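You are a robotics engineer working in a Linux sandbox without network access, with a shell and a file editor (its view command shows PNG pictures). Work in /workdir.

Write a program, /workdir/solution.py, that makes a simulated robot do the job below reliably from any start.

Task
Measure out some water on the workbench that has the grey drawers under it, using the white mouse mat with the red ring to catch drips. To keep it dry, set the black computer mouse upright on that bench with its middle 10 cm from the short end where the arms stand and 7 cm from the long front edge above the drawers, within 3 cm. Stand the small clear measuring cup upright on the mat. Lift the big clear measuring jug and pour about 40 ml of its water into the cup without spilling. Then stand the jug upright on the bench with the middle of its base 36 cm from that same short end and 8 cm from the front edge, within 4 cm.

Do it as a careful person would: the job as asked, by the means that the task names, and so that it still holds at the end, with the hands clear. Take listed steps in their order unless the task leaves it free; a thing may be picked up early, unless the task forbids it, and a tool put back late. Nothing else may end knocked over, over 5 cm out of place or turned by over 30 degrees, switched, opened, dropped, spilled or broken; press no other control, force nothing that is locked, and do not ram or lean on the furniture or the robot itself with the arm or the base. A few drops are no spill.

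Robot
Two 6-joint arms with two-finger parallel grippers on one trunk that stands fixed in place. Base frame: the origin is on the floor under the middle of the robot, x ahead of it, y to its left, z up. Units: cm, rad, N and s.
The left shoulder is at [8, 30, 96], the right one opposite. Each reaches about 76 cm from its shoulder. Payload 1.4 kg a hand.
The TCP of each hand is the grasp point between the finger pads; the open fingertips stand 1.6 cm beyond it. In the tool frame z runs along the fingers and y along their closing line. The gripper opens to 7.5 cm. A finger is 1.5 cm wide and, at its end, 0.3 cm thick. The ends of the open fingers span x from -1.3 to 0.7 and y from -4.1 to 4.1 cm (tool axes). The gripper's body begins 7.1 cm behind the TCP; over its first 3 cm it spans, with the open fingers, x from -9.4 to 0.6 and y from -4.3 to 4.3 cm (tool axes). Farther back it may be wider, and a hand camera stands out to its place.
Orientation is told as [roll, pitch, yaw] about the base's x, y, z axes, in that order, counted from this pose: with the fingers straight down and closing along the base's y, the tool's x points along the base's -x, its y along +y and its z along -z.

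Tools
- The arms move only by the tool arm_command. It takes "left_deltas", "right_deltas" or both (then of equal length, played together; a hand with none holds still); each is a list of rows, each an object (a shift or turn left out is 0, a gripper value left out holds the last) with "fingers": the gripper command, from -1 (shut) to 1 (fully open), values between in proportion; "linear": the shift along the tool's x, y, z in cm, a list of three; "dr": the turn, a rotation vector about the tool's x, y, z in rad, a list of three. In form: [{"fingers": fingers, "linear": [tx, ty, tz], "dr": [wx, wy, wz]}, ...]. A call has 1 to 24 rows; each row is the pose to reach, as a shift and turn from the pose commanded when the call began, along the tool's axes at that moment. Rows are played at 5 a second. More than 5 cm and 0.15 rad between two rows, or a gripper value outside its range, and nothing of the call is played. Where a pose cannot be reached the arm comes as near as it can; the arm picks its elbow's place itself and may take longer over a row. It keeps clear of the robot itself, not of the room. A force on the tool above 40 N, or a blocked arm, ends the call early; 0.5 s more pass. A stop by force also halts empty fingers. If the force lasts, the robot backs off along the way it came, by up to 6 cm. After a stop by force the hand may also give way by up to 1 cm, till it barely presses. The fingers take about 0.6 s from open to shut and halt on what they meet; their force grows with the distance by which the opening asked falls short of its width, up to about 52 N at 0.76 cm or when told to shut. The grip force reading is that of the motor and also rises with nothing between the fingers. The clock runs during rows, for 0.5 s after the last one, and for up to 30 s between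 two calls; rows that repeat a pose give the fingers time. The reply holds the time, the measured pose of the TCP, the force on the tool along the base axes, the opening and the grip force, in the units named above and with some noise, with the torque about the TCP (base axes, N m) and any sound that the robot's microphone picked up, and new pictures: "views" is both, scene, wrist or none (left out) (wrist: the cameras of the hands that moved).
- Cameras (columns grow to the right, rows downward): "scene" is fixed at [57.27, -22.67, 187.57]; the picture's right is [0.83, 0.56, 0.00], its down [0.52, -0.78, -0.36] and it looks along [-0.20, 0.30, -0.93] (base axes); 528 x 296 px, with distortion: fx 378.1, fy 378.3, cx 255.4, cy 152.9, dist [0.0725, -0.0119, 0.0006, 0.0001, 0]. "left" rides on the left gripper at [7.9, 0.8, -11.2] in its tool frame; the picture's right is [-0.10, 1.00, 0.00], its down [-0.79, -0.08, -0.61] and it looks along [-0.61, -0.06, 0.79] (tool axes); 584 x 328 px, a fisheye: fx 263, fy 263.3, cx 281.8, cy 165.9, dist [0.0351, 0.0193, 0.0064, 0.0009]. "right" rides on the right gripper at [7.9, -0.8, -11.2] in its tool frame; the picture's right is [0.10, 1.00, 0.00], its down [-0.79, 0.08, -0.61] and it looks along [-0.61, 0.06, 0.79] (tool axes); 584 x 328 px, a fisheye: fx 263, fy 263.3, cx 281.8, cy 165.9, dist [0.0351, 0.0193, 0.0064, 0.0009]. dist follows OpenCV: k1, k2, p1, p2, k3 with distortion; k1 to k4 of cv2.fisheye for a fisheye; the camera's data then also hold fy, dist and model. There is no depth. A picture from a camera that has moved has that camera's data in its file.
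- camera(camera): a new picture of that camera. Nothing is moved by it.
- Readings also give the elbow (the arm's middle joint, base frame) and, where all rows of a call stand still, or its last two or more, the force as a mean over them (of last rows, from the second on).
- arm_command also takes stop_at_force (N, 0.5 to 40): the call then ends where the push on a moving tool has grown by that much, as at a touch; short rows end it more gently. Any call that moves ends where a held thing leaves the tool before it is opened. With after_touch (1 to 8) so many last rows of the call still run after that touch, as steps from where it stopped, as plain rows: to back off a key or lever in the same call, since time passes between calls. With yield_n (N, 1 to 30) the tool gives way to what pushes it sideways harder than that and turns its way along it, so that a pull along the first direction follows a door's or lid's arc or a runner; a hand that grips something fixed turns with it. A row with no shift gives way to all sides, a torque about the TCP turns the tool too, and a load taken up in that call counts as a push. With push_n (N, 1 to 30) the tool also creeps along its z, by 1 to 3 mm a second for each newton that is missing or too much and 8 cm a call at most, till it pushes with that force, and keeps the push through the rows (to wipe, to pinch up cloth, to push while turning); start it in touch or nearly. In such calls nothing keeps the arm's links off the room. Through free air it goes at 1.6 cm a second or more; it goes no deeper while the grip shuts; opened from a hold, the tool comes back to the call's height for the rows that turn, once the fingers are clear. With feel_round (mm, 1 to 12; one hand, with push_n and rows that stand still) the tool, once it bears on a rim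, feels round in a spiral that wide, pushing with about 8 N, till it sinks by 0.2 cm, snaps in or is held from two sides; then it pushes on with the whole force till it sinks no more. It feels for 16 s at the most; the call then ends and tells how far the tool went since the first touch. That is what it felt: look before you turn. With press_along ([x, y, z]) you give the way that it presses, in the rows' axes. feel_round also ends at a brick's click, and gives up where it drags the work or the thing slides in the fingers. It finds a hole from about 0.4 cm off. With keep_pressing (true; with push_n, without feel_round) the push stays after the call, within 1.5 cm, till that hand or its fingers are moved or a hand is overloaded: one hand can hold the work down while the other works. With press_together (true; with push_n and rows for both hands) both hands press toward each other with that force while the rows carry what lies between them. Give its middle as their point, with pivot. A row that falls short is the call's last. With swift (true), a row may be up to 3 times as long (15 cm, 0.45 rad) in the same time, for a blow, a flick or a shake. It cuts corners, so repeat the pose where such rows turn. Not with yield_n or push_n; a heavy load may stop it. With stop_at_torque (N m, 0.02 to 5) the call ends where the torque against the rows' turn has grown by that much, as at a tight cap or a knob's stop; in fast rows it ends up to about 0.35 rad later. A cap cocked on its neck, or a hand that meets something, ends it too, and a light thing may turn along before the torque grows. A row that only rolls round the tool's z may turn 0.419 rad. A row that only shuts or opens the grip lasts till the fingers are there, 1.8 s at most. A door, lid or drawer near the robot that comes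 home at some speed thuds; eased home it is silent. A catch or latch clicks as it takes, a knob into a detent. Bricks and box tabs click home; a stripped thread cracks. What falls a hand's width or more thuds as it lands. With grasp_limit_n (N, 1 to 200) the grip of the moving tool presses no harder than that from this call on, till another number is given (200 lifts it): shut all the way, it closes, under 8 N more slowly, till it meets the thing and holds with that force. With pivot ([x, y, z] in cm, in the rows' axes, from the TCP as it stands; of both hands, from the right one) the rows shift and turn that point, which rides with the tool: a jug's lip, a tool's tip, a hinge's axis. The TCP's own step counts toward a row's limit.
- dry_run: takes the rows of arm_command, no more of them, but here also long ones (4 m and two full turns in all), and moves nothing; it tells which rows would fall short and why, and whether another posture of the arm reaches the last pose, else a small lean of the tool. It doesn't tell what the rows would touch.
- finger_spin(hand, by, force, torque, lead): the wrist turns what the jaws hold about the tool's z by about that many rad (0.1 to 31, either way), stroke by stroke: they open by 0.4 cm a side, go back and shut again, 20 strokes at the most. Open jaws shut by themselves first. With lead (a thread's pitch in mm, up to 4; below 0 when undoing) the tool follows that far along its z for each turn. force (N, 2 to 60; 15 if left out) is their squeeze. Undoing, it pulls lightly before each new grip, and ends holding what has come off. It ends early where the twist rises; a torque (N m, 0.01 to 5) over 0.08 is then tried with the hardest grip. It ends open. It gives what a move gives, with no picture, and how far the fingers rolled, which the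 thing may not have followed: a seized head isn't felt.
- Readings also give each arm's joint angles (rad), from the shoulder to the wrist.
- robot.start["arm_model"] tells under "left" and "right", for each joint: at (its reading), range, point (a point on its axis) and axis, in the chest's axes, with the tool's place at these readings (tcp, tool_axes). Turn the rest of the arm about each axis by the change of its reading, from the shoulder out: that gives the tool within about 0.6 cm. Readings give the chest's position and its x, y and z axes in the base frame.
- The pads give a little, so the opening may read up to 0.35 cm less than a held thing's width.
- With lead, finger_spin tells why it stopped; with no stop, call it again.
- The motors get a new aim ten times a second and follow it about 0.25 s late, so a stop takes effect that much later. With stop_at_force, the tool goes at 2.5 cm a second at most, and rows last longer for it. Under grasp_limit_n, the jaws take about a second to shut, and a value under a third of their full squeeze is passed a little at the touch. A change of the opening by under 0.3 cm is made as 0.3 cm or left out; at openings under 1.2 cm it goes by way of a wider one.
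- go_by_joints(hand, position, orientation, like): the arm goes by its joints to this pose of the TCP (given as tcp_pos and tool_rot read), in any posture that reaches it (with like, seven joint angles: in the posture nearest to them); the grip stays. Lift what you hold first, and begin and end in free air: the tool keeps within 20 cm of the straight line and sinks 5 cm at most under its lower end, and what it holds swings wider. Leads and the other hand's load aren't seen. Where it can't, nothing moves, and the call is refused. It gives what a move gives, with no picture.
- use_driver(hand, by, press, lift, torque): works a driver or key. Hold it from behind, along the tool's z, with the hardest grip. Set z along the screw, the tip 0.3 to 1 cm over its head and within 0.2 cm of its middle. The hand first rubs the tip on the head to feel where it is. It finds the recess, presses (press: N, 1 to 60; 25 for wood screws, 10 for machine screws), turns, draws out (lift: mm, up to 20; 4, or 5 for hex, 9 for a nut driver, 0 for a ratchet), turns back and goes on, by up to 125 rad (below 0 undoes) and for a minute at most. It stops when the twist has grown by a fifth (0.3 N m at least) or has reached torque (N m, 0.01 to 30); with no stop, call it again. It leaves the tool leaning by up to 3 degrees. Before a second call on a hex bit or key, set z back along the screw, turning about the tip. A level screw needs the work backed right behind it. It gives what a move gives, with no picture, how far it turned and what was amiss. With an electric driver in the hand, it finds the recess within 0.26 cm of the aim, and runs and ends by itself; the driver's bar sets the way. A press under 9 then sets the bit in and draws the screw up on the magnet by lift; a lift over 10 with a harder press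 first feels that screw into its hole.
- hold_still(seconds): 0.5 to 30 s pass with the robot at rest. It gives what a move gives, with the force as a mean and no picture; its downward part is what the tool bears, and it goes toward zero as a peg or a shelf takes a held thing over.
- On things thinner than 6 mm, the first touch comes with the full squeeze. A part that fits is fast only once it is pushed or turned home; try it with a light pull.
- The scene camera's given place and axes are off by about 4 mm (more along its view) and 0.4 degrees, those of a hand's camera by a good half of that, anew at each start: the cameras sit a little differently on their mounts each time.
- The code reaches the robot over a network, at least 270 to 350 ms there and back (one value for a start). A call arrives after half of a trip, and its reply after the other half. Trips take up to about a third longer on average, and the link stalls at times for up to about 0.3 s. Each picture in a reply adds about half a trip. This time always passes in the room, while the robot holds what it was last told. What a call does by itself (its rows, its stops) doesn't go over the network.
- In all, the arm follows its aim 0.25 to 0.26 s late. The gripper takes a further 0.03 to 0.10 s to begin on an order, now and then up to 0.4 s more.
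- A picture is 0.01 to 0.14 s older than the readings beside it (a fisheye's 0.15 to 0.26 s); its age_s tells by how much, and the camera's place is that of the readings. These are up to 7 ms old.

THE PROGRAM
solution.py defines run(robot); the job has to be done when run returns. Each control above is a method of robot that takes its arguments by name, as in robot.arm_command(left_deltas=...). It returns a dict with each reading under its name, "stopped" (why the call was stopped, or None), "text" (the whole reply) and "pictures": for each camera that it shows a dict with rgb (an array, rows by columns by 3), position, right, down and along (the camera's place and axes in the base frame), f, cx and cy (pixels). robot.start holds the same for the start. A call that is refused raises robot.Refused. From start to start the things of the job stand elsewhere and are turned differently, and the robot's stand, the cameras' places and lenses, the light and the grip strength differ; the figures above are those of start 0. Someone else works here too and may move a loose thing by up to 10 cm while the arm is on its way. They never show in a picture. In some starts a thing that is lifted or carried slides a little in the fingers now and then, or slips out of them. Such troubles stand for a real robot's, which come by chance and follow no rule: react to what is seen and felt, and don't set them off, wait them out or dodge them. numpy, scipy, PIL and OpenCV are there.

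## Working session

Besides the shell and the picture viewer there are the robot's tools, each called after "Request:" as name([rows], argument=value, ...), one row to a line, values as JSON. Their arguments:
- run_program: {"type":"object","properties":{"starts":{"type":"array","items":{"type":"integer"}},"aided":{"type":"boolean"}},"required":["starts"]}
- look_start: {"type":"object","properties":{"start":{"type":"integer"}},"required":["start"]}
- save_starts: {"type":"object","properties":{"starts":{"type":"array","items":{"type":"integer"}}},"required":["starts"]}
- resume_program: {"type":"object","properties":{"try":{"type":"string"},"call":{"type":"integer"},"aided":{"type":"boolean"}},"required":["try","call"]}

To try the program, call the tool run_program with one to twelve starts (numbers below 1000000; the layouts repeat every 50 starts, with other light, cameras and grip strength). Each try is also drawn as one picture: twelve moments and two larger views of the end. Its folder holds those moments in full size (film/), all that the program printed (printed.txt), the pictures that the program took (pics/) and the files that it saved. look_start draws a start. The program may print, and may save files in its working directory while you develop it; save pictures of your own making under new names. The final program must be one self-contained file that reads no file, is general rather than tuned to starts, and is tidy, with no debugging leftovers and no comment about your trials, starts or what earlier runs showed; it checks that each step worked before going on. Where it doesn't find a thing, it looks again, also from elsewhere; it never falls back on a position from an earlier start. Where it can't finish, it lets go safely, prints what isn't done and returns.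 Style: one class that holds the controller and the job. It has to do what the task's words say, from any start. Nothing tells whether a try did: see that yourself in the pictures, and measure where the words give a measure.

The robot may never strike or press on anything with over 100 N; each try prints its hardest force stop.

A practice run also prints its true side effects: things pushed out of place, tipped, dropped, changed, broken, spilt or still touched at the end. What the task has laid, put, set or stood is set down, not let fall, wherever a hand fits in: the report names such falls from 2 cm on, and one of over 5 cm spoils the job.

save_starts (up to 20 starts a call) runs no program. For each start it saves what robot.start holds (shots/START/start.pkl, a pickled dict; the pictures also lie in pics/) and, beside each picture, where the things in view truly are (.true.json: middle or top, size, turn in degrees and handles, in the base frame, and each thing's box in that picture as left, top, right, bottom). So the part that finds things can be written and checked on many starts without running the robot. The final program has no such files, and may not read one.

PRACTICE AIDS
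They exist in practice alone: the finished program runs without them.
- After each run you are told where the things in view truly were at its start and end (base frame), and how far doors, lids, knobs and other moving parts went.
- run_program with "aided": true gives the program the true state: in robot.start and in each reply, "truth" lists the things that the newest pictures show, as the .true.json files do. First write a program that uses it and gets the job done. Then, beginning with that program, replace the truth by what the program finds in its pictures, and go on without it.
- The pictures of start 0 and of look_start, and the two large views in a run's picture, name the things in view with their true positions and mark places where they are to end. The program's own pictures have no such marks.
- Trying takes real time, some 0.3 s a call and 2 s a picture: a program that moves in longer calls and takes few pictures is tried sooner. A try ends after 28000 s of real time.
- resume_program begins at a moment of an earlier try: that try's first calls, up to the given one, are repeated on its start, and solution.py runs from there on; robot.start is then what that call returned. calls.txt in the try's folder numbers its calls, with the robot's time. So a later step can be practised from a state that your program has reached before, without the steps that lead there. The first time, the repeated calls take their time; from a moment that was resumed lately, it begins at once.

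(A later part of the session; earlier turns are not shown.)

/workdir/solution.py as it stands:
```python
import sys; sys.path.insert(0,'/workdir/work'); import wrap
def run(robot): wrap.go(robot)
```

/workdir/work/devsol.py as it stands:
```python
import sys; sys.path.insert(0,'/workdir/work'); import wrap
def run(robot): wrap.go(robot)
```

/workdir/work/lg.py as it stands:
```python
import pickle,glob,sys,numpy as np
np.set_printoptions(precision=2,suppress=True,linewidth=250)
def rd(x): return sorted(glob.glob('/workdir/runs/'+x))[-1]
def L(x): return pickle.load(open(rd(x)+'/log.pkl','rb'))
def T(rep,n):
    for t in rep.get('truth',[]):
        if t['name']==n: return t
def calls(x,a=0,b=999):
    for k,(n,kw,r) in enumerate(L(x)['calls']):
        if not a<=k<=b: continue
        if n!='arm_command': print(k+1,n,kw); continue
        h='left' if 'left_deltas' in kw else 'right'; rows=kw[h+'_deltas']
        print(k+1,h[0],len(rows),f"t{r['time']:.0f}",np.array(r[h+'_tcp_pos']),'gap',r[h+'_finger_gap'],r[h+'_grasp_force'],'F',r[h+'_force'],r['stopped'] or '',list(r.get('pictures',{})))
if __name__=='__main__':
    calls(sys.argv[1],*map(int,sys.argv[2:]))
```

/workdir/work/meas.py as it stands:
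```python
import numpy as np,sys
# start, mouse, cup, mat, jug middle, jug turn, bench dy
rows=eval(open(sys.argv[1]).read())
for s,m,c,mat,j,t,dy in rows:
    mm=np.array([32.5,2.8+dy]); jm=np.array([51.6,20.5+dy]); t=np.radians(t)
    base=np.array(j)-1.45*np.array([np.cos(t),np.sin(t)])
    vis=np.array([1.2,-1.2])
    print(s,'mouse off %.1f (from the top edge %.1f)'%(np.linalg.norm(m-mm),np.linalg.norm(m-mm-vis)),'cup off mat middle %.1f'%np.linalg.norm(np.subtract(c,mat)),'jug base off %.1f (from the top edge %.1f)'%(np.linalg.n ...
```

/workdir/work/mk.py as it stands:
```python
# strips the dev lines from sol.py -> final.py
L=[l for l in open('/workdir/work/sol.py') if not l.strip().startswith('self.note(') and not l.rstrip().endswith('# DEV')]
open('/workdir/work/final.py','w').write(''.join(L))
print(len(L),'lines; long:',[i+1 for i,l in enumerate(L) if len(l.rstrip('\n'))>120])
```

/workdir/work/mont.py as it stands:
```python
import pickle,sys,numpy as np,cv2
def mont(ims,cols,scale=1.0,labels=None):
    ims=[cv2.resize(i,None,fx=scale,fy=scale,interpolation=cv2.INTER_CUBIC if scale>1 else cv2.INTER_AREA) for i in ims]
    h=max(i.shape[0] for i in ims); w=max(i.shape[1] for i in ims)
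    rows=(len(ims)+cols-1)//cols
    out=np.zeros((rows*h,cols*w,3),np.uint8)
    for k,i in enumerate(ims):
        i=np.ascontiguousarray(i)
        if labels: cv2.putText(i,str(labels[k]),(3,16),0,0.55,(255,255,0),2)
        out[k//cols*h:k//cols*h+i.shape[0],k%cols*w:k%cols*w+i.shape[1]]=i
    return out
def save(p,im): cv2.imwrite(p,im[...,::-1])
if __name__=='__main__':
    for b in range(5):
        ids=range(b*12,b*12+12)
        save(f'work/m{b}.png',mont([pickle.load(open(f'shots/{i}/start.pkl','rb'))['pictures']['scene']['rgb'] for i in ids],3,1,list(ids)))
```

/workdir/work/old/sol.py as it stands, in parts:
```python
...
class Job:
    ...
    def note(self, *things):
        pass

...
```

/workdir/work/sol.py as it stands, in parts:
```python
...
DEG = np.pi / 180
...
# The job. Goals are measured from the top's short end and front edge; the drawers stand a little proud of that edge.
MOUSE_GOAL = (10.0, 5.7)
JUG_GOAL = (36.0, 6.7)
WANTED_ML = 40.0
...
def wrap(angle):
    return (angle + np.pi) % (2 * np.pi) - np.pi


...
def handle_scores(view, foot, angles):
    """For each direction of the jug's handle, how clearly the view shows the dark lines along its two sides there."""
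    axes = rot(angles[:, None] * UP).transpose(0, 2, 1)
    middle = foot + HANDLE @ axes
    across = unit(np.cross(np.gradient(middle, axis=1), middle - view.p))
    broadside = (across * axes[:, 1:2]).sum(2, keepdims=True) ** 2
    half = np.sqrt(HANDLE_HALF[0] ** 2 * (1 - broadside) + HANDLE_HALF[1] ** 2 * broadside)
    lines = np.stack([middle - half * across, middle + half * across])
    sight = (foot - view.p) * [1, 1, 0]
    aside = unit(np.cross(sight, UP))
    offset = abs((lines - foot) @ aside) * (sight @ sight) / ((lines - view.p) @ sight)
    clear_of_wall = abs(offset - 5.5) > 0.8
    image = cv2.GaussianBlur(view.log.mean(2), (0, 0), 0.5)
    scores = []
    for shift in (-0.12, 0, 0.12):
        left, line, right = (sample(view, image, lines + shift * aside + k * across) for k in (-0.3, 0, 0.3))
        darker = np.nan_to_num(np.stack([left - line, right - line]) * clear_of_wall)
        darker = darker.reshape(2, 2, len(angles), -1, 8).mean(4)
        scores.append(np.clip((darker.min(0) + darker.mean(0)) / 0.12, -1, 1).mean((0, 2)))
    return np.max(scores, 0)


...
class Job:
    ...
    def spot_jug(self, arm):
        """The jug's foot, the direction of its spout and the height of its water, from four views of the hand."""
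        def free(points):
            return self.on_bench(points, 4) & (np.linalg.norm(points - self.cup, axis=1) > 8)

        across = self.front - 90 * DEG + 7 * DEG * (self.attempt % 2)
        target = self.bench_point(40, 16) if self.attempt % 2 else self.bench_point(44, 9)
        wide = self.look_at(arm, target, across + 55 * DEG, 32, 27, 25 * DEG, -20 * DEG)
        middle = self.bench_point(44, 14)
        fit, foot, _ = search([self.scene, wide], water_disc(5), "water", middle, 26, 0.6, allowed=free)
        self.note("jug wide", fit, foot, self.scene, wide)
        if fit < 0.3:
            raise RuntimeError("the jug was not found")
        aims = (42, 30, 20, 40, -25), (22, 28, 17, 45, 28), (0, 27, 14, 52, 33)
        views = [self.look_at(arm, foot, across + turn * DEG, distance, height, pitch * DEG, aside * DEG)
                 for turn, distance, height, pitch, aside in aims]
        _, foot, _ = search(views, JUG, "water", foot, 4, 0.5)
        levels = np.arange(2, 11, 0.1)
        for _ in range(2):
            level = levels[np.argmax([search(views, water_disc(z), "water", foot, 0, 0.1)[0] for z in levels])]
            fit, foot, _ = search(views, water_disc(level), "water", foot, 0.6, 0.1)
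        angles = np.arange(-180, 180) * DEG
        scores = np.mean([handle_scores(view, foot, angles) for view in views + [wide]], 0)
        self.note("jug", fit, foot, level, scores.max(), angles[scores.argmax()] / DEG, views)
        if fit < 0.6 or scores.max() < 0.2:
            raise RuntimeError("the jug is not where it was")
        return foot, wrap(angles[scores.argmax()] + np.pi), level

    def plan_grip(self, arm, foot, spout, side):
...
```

```bash
cd /workdir/work; python - <<'E'
s=open('sol.py').read()
s=s.replace("""    return np.max(scores, 0)
""","""    return np.max(scores, 0, initial=0)
""")
s=s.replace("""        self.note("jug", fit, foot, level, scores.max(), angles[scores.argmax()] / DEG, views)
        if fit < 0.6 or scores.max() < 0.2:
            raise RuntimeError("the jug is not where it was")
        return foot, wrap(angles[scores.argmax()] + np.pi), level
""","""        handle = angles[scores.argmax()]
        lead = scores.max() - scores[abs(wrap(angles - handle)) > 20 * DEG].max()
        self.note("jug", fit, foot, level, lead, handle / DEG, views)
        if fit < 0.6 or lead < 0.12:
            raise RuntimeError("the jug or its handle was not made out")
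        return foot, wrap(handle + np.pi), level
""")
open('sol.py','w').write(s)
E
cat th.py; for s in 508 509 619; do python th.py 036_start$s; done
```

```text
import sys
from lg import *; import sol,wrap
from sol import *
def inhand(run):
    g=L(run); N=g['notes']
    cup=[n for n in N if n[1]=='watch'][-1]
    off=np.array(T(g['calls'][cup[0]-1][2],'measuring cup')['centre'])-cup[3]; off[2]=0
    print(run,'off',off); M=np.array([-1.5,0,7.25])
    for n in N:
        if n[1]=='track':
            t=T(g['calls'][n[0]-1][2],'measuring jug'); d=n[6]; p,f,R=d.gripped; f2,R2=slid(p,f,R,d.slip); c=np.array(t['centre'])-off
            print(n[0],'tilt %.0f %.0f true %d'%(np.arccos(R[2,2])/DEG,np.arccos(R2[2,2])/DEG,t['tilt']),'true-nominal',(c-f-R@M)@R,'true-fit',(c-f2-R2@M)@R,'yaw %.0f %.0f true %d'%(bearing(-R[:,0])/DEG,bearing(-R2[:,0])/DEG,t['yaw']))
if __name__=='__main__':
    for r in sys.argv[1:]: inhand(r)
036_start508 off [0.05 0.15 0.  ]
86 tilt 0 1 true 2 true-nominal [ 0.29 -0.06 -0.34] true-fit [ 0.15 -0.26 -0.08] yaw -165 -164 true -162
90 tilt 31 30 true 32 true-nominal [ 0.28 -0.3  -0.66] true-fit [ 0.43 -1.23  1.41] yaw -171 -168 true -168
94 tilt 2 5 true 6 true-nominal [ 0.26  0.32 -1.08] true-fit [ 0.38 -0.47 -0.05] yaw -168 -167 true -164
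149 tilt 1 2 true 2 true-nominal [-0.1  -0.29 -0.45] true-fit [ 0.26 -0.28 -0.08] yaw -170 -169 true -169
153 tilt 31 32 true 33 true-nominal [ 0.01 -0.39 -1.08] true-fit [ 0.09 -0.4   0.11] yaw -170 -170 true -170
159 tilt 42 42 true 44 true-nominal [ 0.23 -0.28 -0.99] true-fit [ 0.68 -0.93  0.49] yaw -170 -169 true -169
163 tilt 49 50 true 51 true-nominal [ 0.07 -0.35 -0.89] true-fit [ 0.16 -0.68 -0.51] yaw -171 -171 true -171
210 tilt 0 2 true 3 true-nominal [-0.11 -0.21 -0.77] true-fit [ 0.42 -0.19 -0.02] yaw -171 -169 true -170
036_start509 off [-0.75  0.05  0.  ]
81 tilt 0 2 true 2 true-nominal [ 0.23 -0.18 -0.27] true-fit [0.25 0.05 0.13] yaw -160 -160 true -159
86 tilt 31 32 true 33 true-nominal [ 0.44 -0.2  -0.27] true-fit [ 0.59  0.16 -0.18] yaw -169 -171 true -169
89 tilt 45 46 true 47 true-nominal [ 0.48 -0.18 -0.06] true-fit [0.21 0.1  0.26] yaw -167 -168 true -166
92 tilt 49 51 true 51 true-nominal [ 0.45 -0.17  0.06] true-fit [ 0.11 -0.12  0.16] yaw -168 -171 true -167
151 tilt 1 1 true 1 true-nominal [ 0.15  0.76 -0.4 ] true-fit [ 0.39 -0.02 -0.01] yaw -158 -157 true -156
036_start619 off [-0.05 -0.8   0.  ]
98 tilt 0 1 true 2 true-nominal [-0.01  0.05 -0.41] true-fit [ 0.11 -0.07  0.01] yaw -165 -165 true -164
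103 tilt 30 30 true 32 true-nominal [ 0.02 -0.07 -0.41] true-fit [0.2  0.21 0.07] yaw -171 -172 true -170
107 tilt 42 42 true 44 true-nominal [-0.01 -0.15 -0.29] true-fit [0.14 0.03 0.36] yaw -169 -167 true -168
110 tilt 48 48 true 49 true-nominal [ 0.03 -0.14 -0.23] true-fit [0.15 0.17 0.16] yaw -172 -173 true -171
159 tilt 1 1 true 1 true-nominal [-0.11 -0.06 -0.33] true-fit [ 0.24 -0.07 -0.03] yaw -165 -163 true -164
```

```bash
cd /workdir/work; python mk.py; python -m pyflakes final.py 2>&1 | head; grep -n -i -E "note|DEV|start [0-9]|trial" final.py | head; cp final.py ../solution.py; cp sol.py old/sol037.py; cp final.py final037.py
```

```text
1265 lines; long: []
python3.13: No module named pyflakes
```

Request:
run_program(starts=[708,719,735,712,701,716,722,746,733,727], aided=false)

```text
start 708: the program ran to its end; ended at 253 s after 167 calls; force stops 0; side effects: none; picture: runs/037_start708/film.png
truly, at the start (base frame, cm): computer mouse middle [49.6, 4.9, 94.2], turned -117.0 degrees; workbench right end top [36.1, 4.9, 92.0], turned -135.0 degrees; measuring cup middle [42.0, -13.9, 94.5], turned 126.0 degrees; mouse pad middle [54.2, 1.8, 92.1], turned -115.0 degrees; measuring jug middle [56.2, 25.1, 99.2], turned -135.0 degrees; workbench middle [113.1, 50.6, 46.0], turned -135.0 degrees; degreaser can middle [60.1, -26.5, 101.4], turned -75.0 degrees; workshop sign middle [63.8, -15.3, 104.4], turned -132.0 degrees
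truly, at the end (base frame, cm): computer mouse middle [33.4, 2.1, 93.9], turned -116.0 degrees; workbench right end top [36.1, 4.9, 92.0], turned -135.0 degrees; measuring cup middle [54.1, 1.3, 94.8], turned 126.0 degrees; mouse pad middle [54.3, 1.8, 92.1], turned -115.0 degrees; measuring jug middle [52.4, 21.1, 99.2], turned -168.0 degrees; workbench middle [113.1, 50.6, 46.0], turned -135.0 degrees; degreaser can middle [60.1, -26.5, 101.4], turned -75.0 degrees; workshop sign middle [63.8, -15.3, 104.4], turned -132.0 degrees; gear shifter middle [37.9, 70.4, 116.2], turned to 0.0 degrees (shut 0.0, open 60.0); rear brake lever middle [39.5, 71.0, 112.8], turned to -0.0 degrees (shut 0.0, open 13.0)
truly, parts that move: gear shifter turns from 0 (shut) to 60 (open) degrees: 0 at the start, 0 to 0 on the way, 0 at the end; rear brake lever turns from 0 (shut) to 13 (open) degrees: -0 at the start, -0 to -0 on the way, -0 at the end; top chest drawer slides from 0 (shut) to 380 (open) mm: 0 at the start, 0 to 0 on the way, 0 at the end; second chest drawer slides from 0 (shut) to 380 (open) mm: 0 at the start, 0 to 0 on the way, 0 at the end
Done: about 42 ml are in the cup.

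start 719: the program ran to its end; ended at 265 s after 178 calls; force stops 0; side effects: none; picture: runs/037_start719/film.png
truly, at the start (base frame, cm): computer mouse middle [49.6, 4.9, 94.2], turned -117.0 degrees; workbench right end top [36.1, 4.9, 92.0], turned -135.0 degrees; measuring cup middle [37.8, -9.1, 94.5], turned 14.0 degrees; mouse pad middle [54.2, 1.8, 92.1], turned -115.0 degrees; measuring jug middle [59.8, 29.4, 99.2], turned -141.0 degrees; workbench middle [113.1, 50.6, 46.0], turned -135.0 degrees; workshop sign middle [63.8, -15.3, 104.4], turned -132.0 degrees; top chest drawer middle [75.7, 22.4, 73.7], slid to 0.0 (shut 0.0, open 38.0); vice handle middle [-4.0, -50.6, 96.1], turned to 3960.0 degrees (shut 0.0, open 6300.0); second chest drawer middle [75.7, 22.4, 67.6], slid to 0.0 (shut 0.0, open 38.0)
truly, at the end (base frame, cm): computer mouse middle [33.4, 2.1, 93.9], turned -117.0 degrees; workbench right end top [36.1, 4.9, 92.0], turned -135.0 degrees; measuring cup middle [54.3, 1.6, 94.8], turned 11.0 degrees; mouse pad middle [54.3, 1.8, 92.1], turned -115.0 degrees; measuring jug middle [52.7, 20.9, 99.2], turned -165.0 degrees; workbench middle [113.1, 50.6, 46.0], turned -135.0 degrees; degreaser can middle [60.1, -26.5, 101.4], turned -75.0 degrees; workshop sign middle [63.8, -15.3, 104.4], turned -132.0 degrees; vice handle middle [-4.0, -50.6, 96.1], turned to 3960.0 degrees (shut 0.0, open 6300.0); gear shifter middle [37.9, 70.4, 116.2], turned to 0.0 degrees (shut 0.0, open 60.0); rear brake lever middle [39.5, 71.0, 112.8], turned to -0.0 degrees (shut 0.0, open 13.0)
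truly, parts that move: top chest drawer slides from 0 (shut) to 380 (open) mm: 0 at the start, 0 to 0 on the way, 0 at the end; vice handle turns from 0 (shut) to 6300 (open) degrees: 3960 at the start, 3960 to 3960 on the way, 3960 at the end; second chest drawer slides from 0 (shut) to 380 (open) mm: 0 at the start, 0 to 0 on the way, 0 at the end; gear shifter turns from 0 (shut) to 60 (open) degrees: 0 at the start, 0 to 0 on the way, 0 at the end; rear brake lever turns from 0 (shut) to 13 (open) degrees: -0 at the start, -0 to -0 on the way, -0 at the end
Done: about 42 ml are in the cup.

start 735: the program ran to its end; ended at 262 s after 170 calls; force stops 0; side effects: none; picture: runs/037_start735/film.png
truly, at the start (base frame, cm): computer mouse middle [49.6, 4.9, 94.2], turned -117.0 degrees; workbench right end top [36.1, 4.9, 92.0], turned -135.0 degrees; measuring cup middle [42.4, -15.5, 94.5], turned 94.0 degrees; mouse pad middle [54.2, 1.8, 92.1], turned -115.0 degrees; measuring jug middle [57.5, 27.7, 99.2], turned -127.0 degrees; workbench middle [113.1, 50.6, 46.0], turned -135.0 degrees; degreaser can middle [60.1, -26.5, 101.4], turned -75.0 degrees; workshop sign middle [63.8, -15.3, 104.4], turned -132.0 degrees
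truly, at the end (base frame, cm): computer mouse middle [33.7, 1.4, 93.9], turned -117.0 degrees; workbench right end top [36.1, 4.9, 92.0], turned -135.0 degrees; measuring cup middle [54.4, 1.6, 94.8], turned 95.0 degrees; mouse pad middle [54.3, 1.8, 92.1], turned -115.0 degrees; measuring jug middle [52.2, 20.4, 99.2], turned -164.0 degrees; workbench middle [113.1, 50.6, 46.0], turned -135.0 degrees; degreaser can middle [60.1, -26.5, 101.4], turned -75.0 degrees; workshop sign middle [63.8, -15.3, 104.4], turned -132.0 degrees; frame polish can middle [71.9, -13.2, 101.4], turned -75.0 degrees
truly, parts that move: top chest drawer slides from 0 (shut) to 380 (open) mm: 0 at the start, 0 to 0 on the way, 0 at the end; second chest drawer slides from 0 (shut) to 380 (open) mm: 0 at the start, 0 to 0 on the way, 0 at the end; rear brake lever turns from 0 (shut) to 13 (open) degrees: -0 at the start, -0 to -0 on the way, -0 at the end; gear shifter turns from 0 (shut) to 60 (open) degrees: 0 at the start, 0 to 0 on the way, 0 at the end
Done: about 42 ml are in the cup.

start 712: the program ran to its end; ended at 268 s after 175 calls; force stops 0; side effects: none; picture: runs/037_start712/film.png
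truly, at the start (base frame, cm): computer mouse middle [49.6, 4.9, 94.2], turned -117.0 degrees; workbench right end top [36.1, 4.9, 92.0], turned -135.0 degrees; measuring cup middle [45.5, -16.3, 94.5], turned 5.0 degrees; mouse pad middle [54.2, 1.8, 92.1], turned -115.0 degrees; measuring jug middle [61.5, 31.0, 99.2], turned 43.0 degrees; workbench middle [113.1, 50.6, 46.0], turned -135.0 degrees; degreaser can middle [60.1, -26.5, 101.4], turned -75.0 degrees; top chest drawer middle [75.7, 22.4, 73.7], slid to 0.0 (shut 0.0, open 38.0); workshop sign middle [63.8, -15.3, 104.4], turned -132.0 degrees; vice handle middle [-4.0, -50.6, 96.1], turned to 3960.0 degrees (shut 0.0, open 6300.0); second chest drawer middle [75.7, 22.4, 67.6], slid to 0.0 (shut 0.0, open 38.0)
truly, at the end (base frame, cm): computer mouse middle [33.4, 1.9, 93.9], turned -117.0 degrees; workbench right end top [36.1, 4.9, 92.0], turned -135.0 degrees; measuring cup middle [53.8, 1.3, 94.8], turned 5.0 degrees; mouse pad middle [54.3, 1.8, 92.1], turned -115.0 degrees; measuring jug middle [54.7, 22.6, 99.2], turned 43.0 degrees; workbench middle [113.1, 50.6, 46.0], turned -135.0 degrees; degreaser can middle [60.1, -26.5, 101.4], turned -75.0 degrees; workshop sign middle [63.8, -15.3, 104.4], turned -132.0 degrees; vice handle middle [-4.0, -50.6, 96.1], turned to 3960.0 degrees (shut 0.0, open 6300.0); gear shifter middle [37.9, 70.4, 116.2], turned to 0.0 degrees (shut 0.0, open 60.0); rear brake lever middle [39.5, 71.0, 112.8], turned to -0.0 degrees (shut 0.0, open 13.0)
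truly, parts that move: top chest drawer slides from 0 (shut) to 380 (open) mm: 0 at the start, 0 to 0 on the way, 0 at the end; vice handle turns from 0 (shut) to 6300 (open) degrees: 3960 at the start, 3960 to 3960 on the way, 3960 at the end; second chest drawer slides from 0 (shut) to 380 (open) mm: 0 at the start, 0 to 0 on the way, 0 at the end; gear shifter turns from 0 (shut) to 60 (open) degrees: 0 at the start, 0 to 0 on the way, 0 at the end; rear brake lever turns from 0 (shut) to 13 (open) degrees: -0 at the start, -0 to -0 on the way, -0 at the end; third chest drawer slides from 0 (shut) to 380 (open) mm: 0 at the start, 0 to 0 on the way, 0 at the end
Done: about 44 ml are in the cup.

start 701: the program ran to its end; ended at 255 s after 172 calls; force stops 0; side effects: none; picture: runs/037_start701/film.png
truly, at the start (base frame, cm): computer mouse middle [49.6, 4.9, 94.2], turned -117.0 degrees; workbench right end top [36.1, 4.9, 92.0], turned -135.0 degrees; measuring cup middle [41.6, -12.3, 94.5], turned -179.0 degrees; mouse pad middle [54.2, 1.8, 92.1], turned -115.0 degrees; measuring jug middle [56.2, 25.1, 99.2], turned -135.0 degrees; workbench middle [113.1, 50.6, 46.0], turned -135.0 degrees; workshop sign middle [63.8, -15.3, 104.4], turned -132.0 degrees
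truly, at the end (base frame, cm): computer mouse middle [33.4, 2.0, 93.9], turned -117.0 degrees; workbench right end top [36.1, 4.9, 92.0], turned -135.0 degrees; measuring cup middle [54.1, 1.4, 94.8], turned -180.0 degrees; mouse pad middle [54.2, 1.8, 92.1], turned -115.0 degrees; measuring jug middle [52.8, 20.4, 99.2], turned -135.0 degrees; workbench middle [113.1, 50.6, 46.0], turned -135.0 degrees; degreaser can middle [60.1, -26.5, 101.4], turned -75.0 degrees; workshop sign middle [63.8, -15.3, 104.4], turned -132.0 degrees
truly, parts that move: top chest drawer slides from 0 (shut) to 380 (open) mm: 0 at the start, 0 to 0 on the way, 0 at the end; second chest drawer slides from 0 (shut) to 380 (open) mm: 0 at the start, 0 to 0 on the way, 0 at the end; rear brake lever turns from 0 (shut) to 13 (open) degrees: -0 at the start, -0 to -0 on the way, -0 at the end; gear shifter turns from 0 (shut) to 60 (open) degrees: 0 at the start, 0 to 0 on the way, 0 at the end
Done: about 38 ml are in the cup.

start 716: the program ran to its end; ended at 264 s after 165 calls; force stops 0; side effects: none; picture: runs/037_start716/film.png
truly, at the start (base frame, cm): computer mouse middle [49.6, 4.9, 94.2], turned -117.0 degrees; workbench right end top [36.1, 4.9, 92.0], turned -135.0 degrees; measuring cup middle [45.1, -16.1, 94.5], turned -116.0 degrees; mouse pad middle [54.2, 1.8, 92.1], turned -115.0 degrees; measuring jug middle [56.2, 25.1, 99.2], turned -135.0 degrees; workbench middle [113.1, 50.6, 46.0], turned -135.0 degrees; degreaser can middle [60.1, -26.5, 101.4], turned -75.0 degrees; workshop sign middle [63.8, -15.3, 104.4], turned -132.0 degrees
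truly, at the end (base frame, cm): computer mouse middle [33.4, 1.9, 93.9], turned -116.0 degrees; workbench right end top [36.1, 4.9, 92.0], turned -135.0 degrees; measuring cup middle [54.5, 1.6, 94.8], turned -115.0 degrees; mouse pad middle [54.3, 1.8, 92.1], turned -115.0 degrees; measuring jug middle [52.7, 20.2, 99.2], turned -134.0 degrees; workbench middle [113.1, 50.6, 46.0], turned -135.0 degrees; degreaser can middle [60.1, -26.5, 101.4], turned -75.0 degrees; workshop sign middle [63.8, -15.3, 104.4], turned -132.0 degrees; gear shifter middle [37.9, 70.4, 116.2], turned to 0.0 degrees (shut 0.0, open 60.0); rear brake lever middle [39.5, 71.0, 112.8], turned to -0.0 degrees (shut 0.0, open 13.0)
truly, parts that move: gear shifter turns from 0 (shut) to 60 (open) degrees: 0 at the start, 0 to 0 on the way, 0 at the end; rear brake lever turns from 0 (shut) to 13 (open) degrees: -0 at the start, -0 to -0 on the way, -0 at the end; top chest drawer slides from 0 (shut) to 380 (open) mm: 0 at the start, 0 to 0 on the way, 0 at the end; second chest drawer slides from 0 (shut) to 380 (open) mm: 0 at the start, 0 to 0 on the way, 0 at the end
Done: about 38 ml are in the cup.

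start 722: the program ran to its end; ended at 289 s after 185 calls; force stops 0; side effects: none; picture: runs/037_start722/film.png
truly, at the start (base frame, cm): computer mouse middle [49.6, -2.2, 94.2], turned -117.0 degrees; workbench right end top [36.1, -2.1, 92.0], turned -135.0 degrees; measuring cup middle [38.0, -18.5, 94.5], turned -81.0 degrees; mouse pad middle [54.2, -5.3, 92.1], turned -115.0 degrees; measuring jug middle [64.0, 26.0, 99.2], turned 37.0 degrees; workbench middle [113.1, 43.5, 46.0], turned -135.0 degrees; degreaser can middle [60.1, -33.5, 101.4], turned -75.0 degrees; workshop sign middle [63.8, -22.3, 104.4], turned -132.0 degrees; top chest drawer middle [75.7, 15.3, 73.7], slid to 0.0 (shut 0.0, open 38.0); second chest drawer middle [75.7, 15.4, 67.6], slid to 0.0 (shut 0.0, open 38.0)
truly, at the end (base frame, cm): computer mouse middle [33.4, -5.3, 93.9], turned -123.0 degrees; workbench right end top [36.1, -2.1, 92.0], turned -135.0 degrees; measuring cup middle [54.1, -5.7, 94.8], turned -82.0 degrees; mouse pad middle [54.2, -5.3, 92.1], turned -115.0 degrees; measuring jug middle [54.5, 15.0, 99.2], turned 46.0 degrees; workbench middle [113.1, 43.5, 46.0], turned -135.0 degrees; degreaser can middle [60.1, -33.5, 101.4], turned -75.0 degrees; workshop sign middle [63.8, -22.3, 104.4], turned -132.0 degrees; frame polish can middle [71.9, -20.2, 101.4], turned -75.0 degrees
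truly, parts that move: top chest drawer slides from 0 (shut) to 380 (open) mm: 0 at the start, 0 to 0 on the way, 0 at the end; second chest drawer slides from 0 (shut) to 380 (open) mm: 0 at the start, 0 to 0 on the way, 0 at the end; rear brake lever turns from 0 (shut) to 13 (open) degrees: -0 at the start, -0 to -0 on the way, -0 at the end; gear shifter turns from 0 (shut) to 60 (open) degrees: 0 at the start, 0 to 0 on the way, 0 at the end; third chest drawer slides from 0 (shut) to 380 (open) mm: 0 at the start, 0 to 0 on the way, 0 at the end; laptop lid turns from 0 (shut) to 130 (open) degrees: 111.2 at the start, 111.2 to 111.2 on the way, 111.2 at the end
Done: about 42 ml are in the cup.

start 746: the program ran to its end; ended at 269 s after 181 calls; force stops 0; side effects: none; picture: runs/037_start746/film.png
truly, at the start (base frame, cm): computer mouse middle [49.6, 4.9, 94.2], turned -117.0 degrees; workbench right end top [36.1, 4.9, 92.0], turned -135.0 degrees; measuring cup middle [43.6, -17.0, 94.5], turned 38.0 degrees; mouse pad middle [54.2, 1.8, 92.1], turned -115.0 degrees; measuring jug middle [61.7, 30.9, 99.2], turned 40.0 degrees; workbench middle [113.1, 50.6, 46.0], turned -135.0 degrees; degreaser can middle [60.1, -26.5, 101.4], turned -75.0 degrees; workshop sign middle [63.8, -15.3, 104.4], turned -132.0 degrees; top chest drawer middle [75.7, 22.4, 73.7], slid to 0.0 (shut 0.0, open 38.0); vice handle middle [-4.0, -50.6, 96.1], turned to 3960.0 degrees (shut 0.0, open 6300.0); second chest drawer middle [75.7, 22.4, 67.6], slid to 0.0 (shut 0.0, open 38.0)
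truly, at the end (base frame, cm): computer mouse middle [33.1, 2.0, 93.9], turned -116.0 degrees; workbench right end top [36.1, 4.9, 92.0], turned -135.0 degrees; measuring cup middle [54.3, 1.4, 94.8], turned 42.0 degrees; mouse pad middle [54.3, 1.8, 92.1], turned -115.0 degrees; measuring jug middle [54.1, 22.1, 99.2], turned 44.0 degrees; workbench middle [113.1, 50.6, 46.0], turned -135.0 degrees; degreaser can middle [60.1, -26.5, 101.4], turned -75.0 degrees; workshop sign middle [63.8, -15.3, 104.4], turned -132.0 degrees; gear shifter middle [37.9, 70.4, 116.2], turned to 0.0 degrees (shut 0.0, open 60.0); rear brake lever middle [39.5, 71.0, 112.8], turned to -0.0 degrees (shut 0.0, open 13.0)
truly, parts that move: top chest drawer slides from 0 (shut) to 380 (open) mm: 0 at the start, 0 to 0 on the way, 0 at the end; vice handle turns from 0 (shut) to 6300 (open) degrees: 3960 at the start, 3960 to 3960 on the way, 3960 at the end; second chest drawer slides from 0 (shut) to 380 (open) mm: 0 at the start, 0 to 0 on the way, 0 at the end; gear shifter turns from 0 (shut) to 60 (open) degrees: 0 at the start, 0 to 0 on the way, 0 at the end; rear brake lever turns from 0 (shut) to 13 (open) degrees: -0 at the start, -0 to -0 on the way, -0 at the end; third chest drawer slides from 0 (shut) to 380 (open) mm: 0 at the start, 0 to 0 on the way, 0 at the end
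Done: about 38 ml are in the cup.

start 733: the program ran to its end; ended at 254 s after 175 calls; force stops 0; side effects: none; picture: runs/037_start733/film.png
truly, at the start (base frame, cm): computer mouse middle [49.6, 4.9, 94.2], turned -117.0 degrees; workbench right end top [36.1, 4.9, 92.0], turned -135.0 degrees; measuring cup middle [39.4, -10.4, 94.5], turned 169.0 degrees; mouse pad middle [54.2, 1.8, 92.1], turned -115.0 degrees; measuring jug middle [56.2, 25.1, 99.2], turned -135.0 degrees; workbench middle [113.1, 50.6, 46.0], turned -135.0 degrees; degreaser can middle [60.1, -26.5, 101.4], turned -75.0 degrees; workshop sign middle [63.8, -15.3, 104.4], turned -132.0 degrees; vice handle middle [-4.0, -50.6, 96.1], turned to 3960.0 degrees (shut 0.0, open 6300.0)
truly, at the end (base frame, cm): computer mouse middle [33.5, 2.0, 93.9], turned -120.0 degrees; workbench right end top [36.1, 4.9, 92.0], turned -135.0 degrees; measuring cup middle [54.3, 1.5, 94.8], turned 168.0 degrees; mouse pad middle [54.3, 1.8, 92.1], turned -115.0 degrees; measuring jug middle [53.3, 20.8, 99.2], turned -150.0 degrees; workbench middle [113.1, 50.6, 46.0], turned -135.0 degrees; degreaser can middle [60.1, -26.5, 101.4], turned -75.0 degrees; workshop sign middle [63.8, -15.3, 104.4], turned -132.0 degrees; rear brake lever middle [39.5, 71.0, 112.8], turned to -0.0 degrees (shut 0.0, open 13.0)
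truly, parts that move: vice handle turns from 0 (shut) to 6300 (open) degrees: 3960 at the start, 3960 to 3960 on the way, 3960 at the end; rear brake lever turns from 0 (shut) to 13 (open) degrees: -0 at the start, -0 to -0 on the way, -0 at the end; top chest drawer slides from 0 (shut) to 380 (open) mm: 0 at the start, 0 to 0 on the way, 0 at the end; second chest drawer slides from 0 (shut) to 380 (open) mm: 0 at the start, 0 to 0 on the way, 0 at the end; gear shifter turns from 0 (shut) to 60 (open) degrees: 0 at the start, 0 to 0 on the way, 0 at the end
Done: about 38 ml are in the cup.

start 727: the program ran to its end; ended at 412 s after 262 calls; force stops 0; side effects: none; picture: runs/037_start727/film.png
truly, at the start (base frame, cm): computer mouse middle [49.6, 4.9, 94.2], turned -117.0 degrees; workbench right end top [36.1, 4.9, 92.0], turned -135.0 degrees; measuring cup middle [46.2, -17.5, 94.5], turned 172.0 degrees; mouse pad middle [54.2, 1.8, 92.1], turned -115.0 degrees; measuring jug middle [56.2, 26.2, 99.2], turned 36.0 degrees; workbench middle [113.1, 50.6, 46.0], turned -135.0 degrees; workshop sign middle [63.8, -15.3, 104.4], turned -132.0 degrees; vice handle middle [-4.0, -50.6, 96.1], turned to 3960.0 degrees (shut 0.0, open 6300.0)
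truly, at the end (base frame, cm): computer mouse middle [33.5, 2.1, 93.9], turned -119.0 degrees; workbench right end top [36.1, 4.9, 92.0], turned -135.0 degrees; measuring cup middle [54.6, 1.0, 94.8], turned 170.0 degrees; mouse pad middle [54.2, 1.8, 92.1], turned -115.0 degrees; measuring jug middle [54.3, 22.1, 99.2], turned 45.0 degrees; workbench middle [113.1, 50.6, 46.0], turned -135.0 degrees; degreaser can middle [60.1, -26.5, 101.4], turned -75.0 degrees; workshop sign middle [63.8, -15.3, 104.4], turned -132.0 degrees; vice handle middle [-4.0, -50.6, 96.1], turned to 3960.0 degrees (shut 0.0, open 6300.0)
truly, parts that move: vice handle turns from 0 (shut) to 6300 (open) degrees: 3960 at the start, 3960 to 3960 on the way, 3960 at the end; top chest drawer slides from 0 (shut) to 380 (open) mm: 0 at the start, 0 to 0 on the way, 0 at the end; second chest drawer slides from 0 (shut) to 380 (open) mm: 0 at the start, 0 to 0 on the way, 0 at the end; rear brake lever turns from 0 (shut) to 13 (open) degrees: -0 at the start, -0 to -0 on the way, -0 at the end; gear shifter turns from 0 (shut) to 60 (open) degrees: 0 at the start, 0 to 0 on the way, 0 at the end; third chest drawer slides from 0 (shut) to 380 (open) mm: 0 at the start, 0 to 0 on the way, 0 at the end
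Done: about 45 ml are in the cup.
```

```bash
cd /workdir/work; cat > r037.txt <<'E'
[(708,(33.4,2.1),(54.1,1.3),(54.3,1.8),(52.4,21.1),-168,0),
(719,(33.4,2.1),(54.3,1.6),(54.3,1.8),(52.7,20.9),-165,0),
(735,(33.7,1.4),(54.4,1.6),(54.3,1.8),(52.2,20.4),-164,0),
(712,(33.4,1.9),(53.8,1.3),(54.3,1.8),(54.7,22.6),43,0),
(701,(33.4,2.0),(54.1,1.4),(54.2,1.8),(52.8,20.4),-135,0),
(716,(33.4,1.9),(54.5,1.6),(54.3,1.8),(52.7,20.2),-134,0),
(722,(33.4,-5.3),(54.1,-5.7),(54.2,-5.3),(54.5,15.0),46,-7.05),
(746,(33.1,2.0),(54.3,1.4),(54.3,1.8),(54.1,22.1),44,0),
(733,(33.5,2.0),(54.3,1.5),(54.3,1.8),(53.3,20.8),-150,0),
(727,(33.5,2.1),(54.6,1.0),(54.2,1.8),(54.3,22.1),45,0)]
E
python meas.py r037.txt; cat wet2.py; python wet2.py '037_*'; cat ../runs/037_start727/calls.txt | awk '{print $1,$2,$3,$4,$5,$6,$7,$8,$9,$10}' | sed -n 70,270p | cut -c1-90 | awk 'NR%4==0'
```

```text
708 mouse off 1.1 (from the top edge 0.6) cup off mat middle 0.5 jug base off 2.4 (from the top edge 2.3)
719 mouse off 1.1 (from the top edge 0.6) cup off mat middle 0.2 jug base off 2.6 (from the top edge 2.4)
735 mouse off 1.8 (from the top edge 0.2) cup off mat middle 0.2 jug base off 2.0 (from the top edge 1.7)
712 mouse off 1.3 (from the top edge 0.4) cup off mat middle 0.7 jug base off 2.3 (from the top edge 2.5)
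701 mouse off 1.2 (from the top edge 0.5) cup off mat middle 0.4 jug base off 2.4 (from the top edge 2.4)
716 mouse off 1.3 (from the top edge 0.4) cup off mat middle 0.3 jug base off 2.2 (from the top edge 2.1)
722 mouse off 1.4 (from the top edge 0.3) cup off mat middle 0.4 jug base off 2.0 (from the top edge 1.8)
746 mouse off 1.0 (from the top edge 0.7) cup off mat middle 0.4 jug base off 1.6 (from the top edge 1.8)
733 mouse off 1.3 (from the top edge 0.4) cup off mat middle 0.3 jug base off 3.1 (from the top edge 2.8)
727 mouse off 1.2 (from the top edge 0.5) cup off mat middle 0.9 jug base off 1.8 (from the top edge 1.8)
import glob,os,sys,cv2,numpy as np
from PIL import Image
from mont import *
ims=[];lab=[]
for d in sorted(sum((glob.glob('/workdir/runs/'+x) for x in sys.argv[1:]),[])):
    f=sorted(glob.glob(d+'/pics/*_right.png'),key=lambda x:int(os.path.basename(x).split('_')[0]))[-1]
    im=np.array(Image.open(f).convert('RGB'))[::-1,::-1]
    im=cv2.resize(np.ascontiguousarray(im[120:328,40:340]),None,fx=1.4,fy=1.4,interpolation=cv2.INTER_CUBIC)
    ims.append(im); lab.append(os.path.basename(d)[9:]+' '+open(d+'/printed.txt').read().strip()[-40:].replace('Done: about','').replace('are in the cup.',''))
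save('a.png',mont(ims,4,1,lab))
73 126.7 s camera      
77 134.9 s arm_command      
81 143.1 s arm_command      
85 146.7 s arm_command      
89 152.9 s arm_command      
93 158.8 s arm_command      
97 168.6 s arm_command      
101 170.9 s camera      
105 180.4 s arm_command      
109 187.9 s arm_command      
113 197.3 s arm_command      
117 201.8 s arm_command      
121 212.6 s camera      
125 222.7 s camera      
129 232.5 s arm_command      
133 236.8 s arm_command      
137 242.3 s arm_command      
141 251.3 s arm_command      
145 258.0 s camera      
149 262.6 s arm_command      
153 271.1 s arm_command      
157 281.2 s arm_command      
161 285.1 s camera      
165 293.4 s arm_command      
169 305.1 s arm_command      
173 311.3 s camera      
177 317.9 s arm_command      
181 321.6 s camera      
185 324.9 s camera      
189 327.9 s camera      
193 331.0 s camera      
197 334.1 s camera      
201 337.1 s camera      
205 340.1 s camera      
209 343.0 s camera      
213 346.0 s camera      
217 349.1 s camera      
221 352.0 s camera      
225 355.1 s camera      
229 358.2 s camera      
233 363.5 s camera      
237 374.5 s camera      
241 381.2 s arm_command      
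245 387.2 s arm_command      
249 396.5 s arm_command      
253 400.2 s arm_command      
257 403.8 s go_by_joints      
261 410.4 s arm_command      
```

View /workdir/work/a.png

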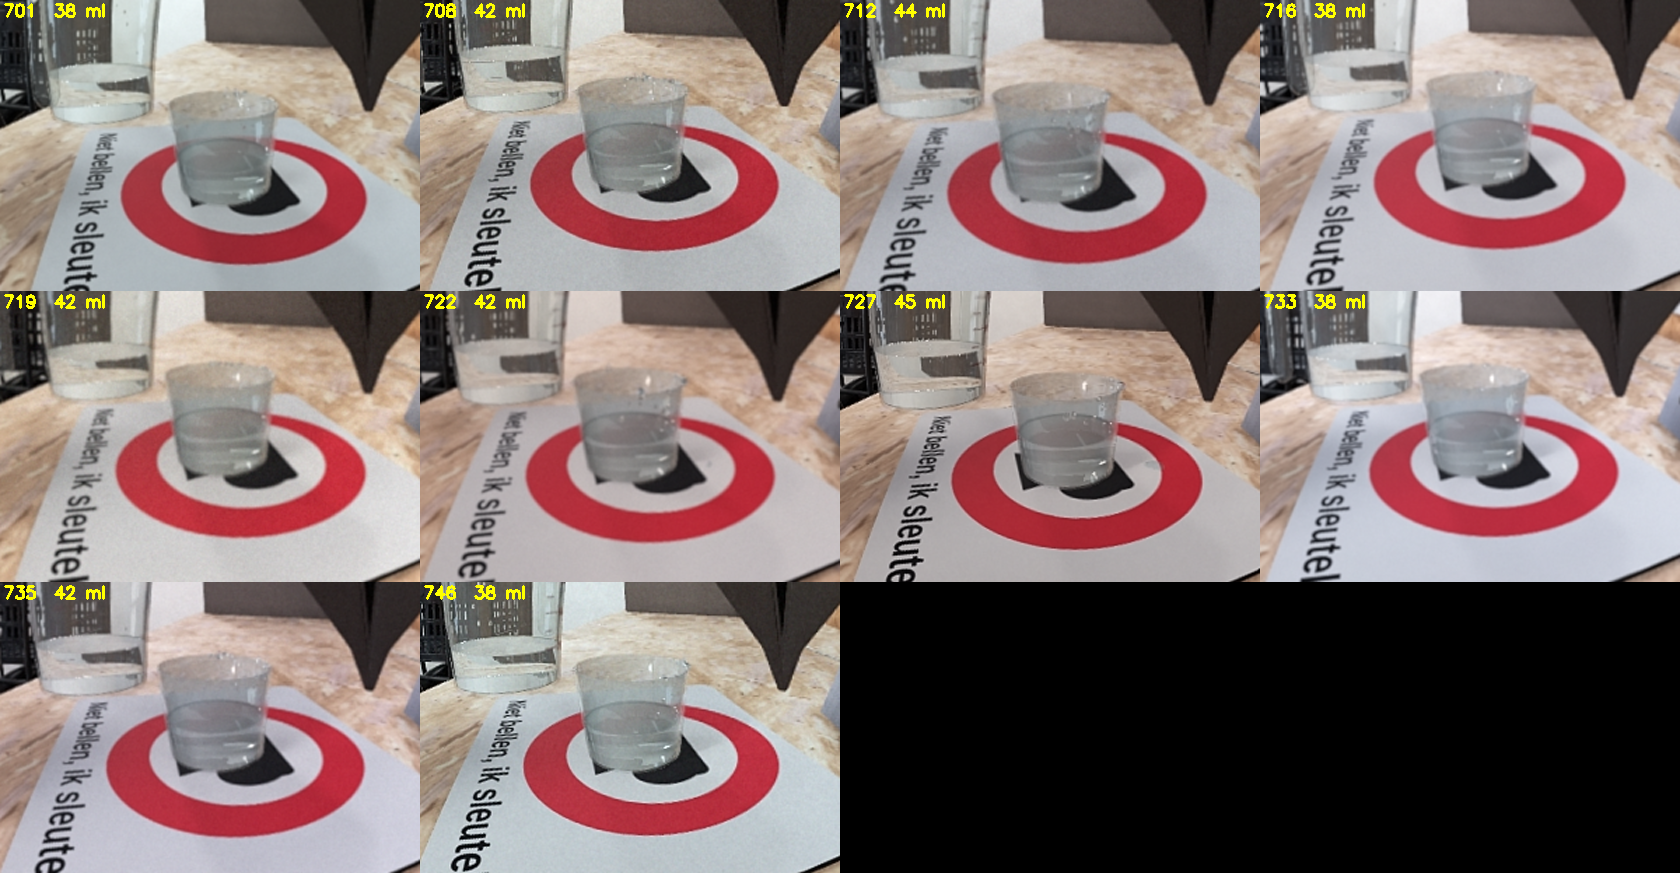

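View /workdir/runs/037_start727/film.png

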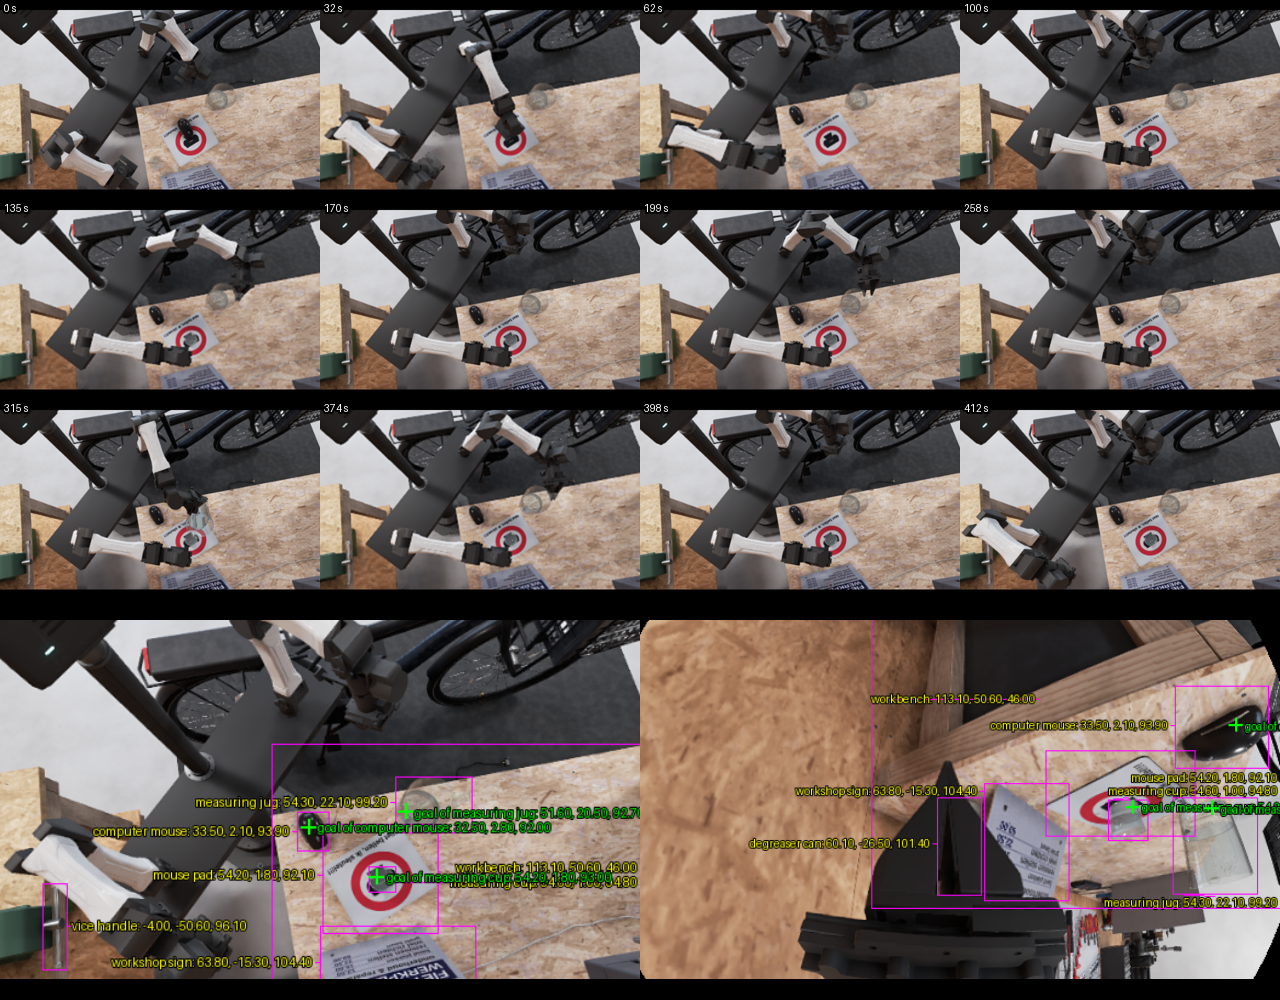

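```bash
cd /workdir/work; sed -i 's/^MOUSE_GOAL = (10.0, 5.7)/MOUSE_GOAL = (10.0, 5.4)/; s/^JUG_GOAL = (36.0, 6.7)/JUG_GOAL = (36.0, 6.2)/' sol.py; grep -n "_GOAL =" sol.py; cp devsol.py ../solution.py
```

```text
23:MOUSE_GOAL = (10.0, 5.4)
24:JUG_GOAL = (36.0, 6.2)
```

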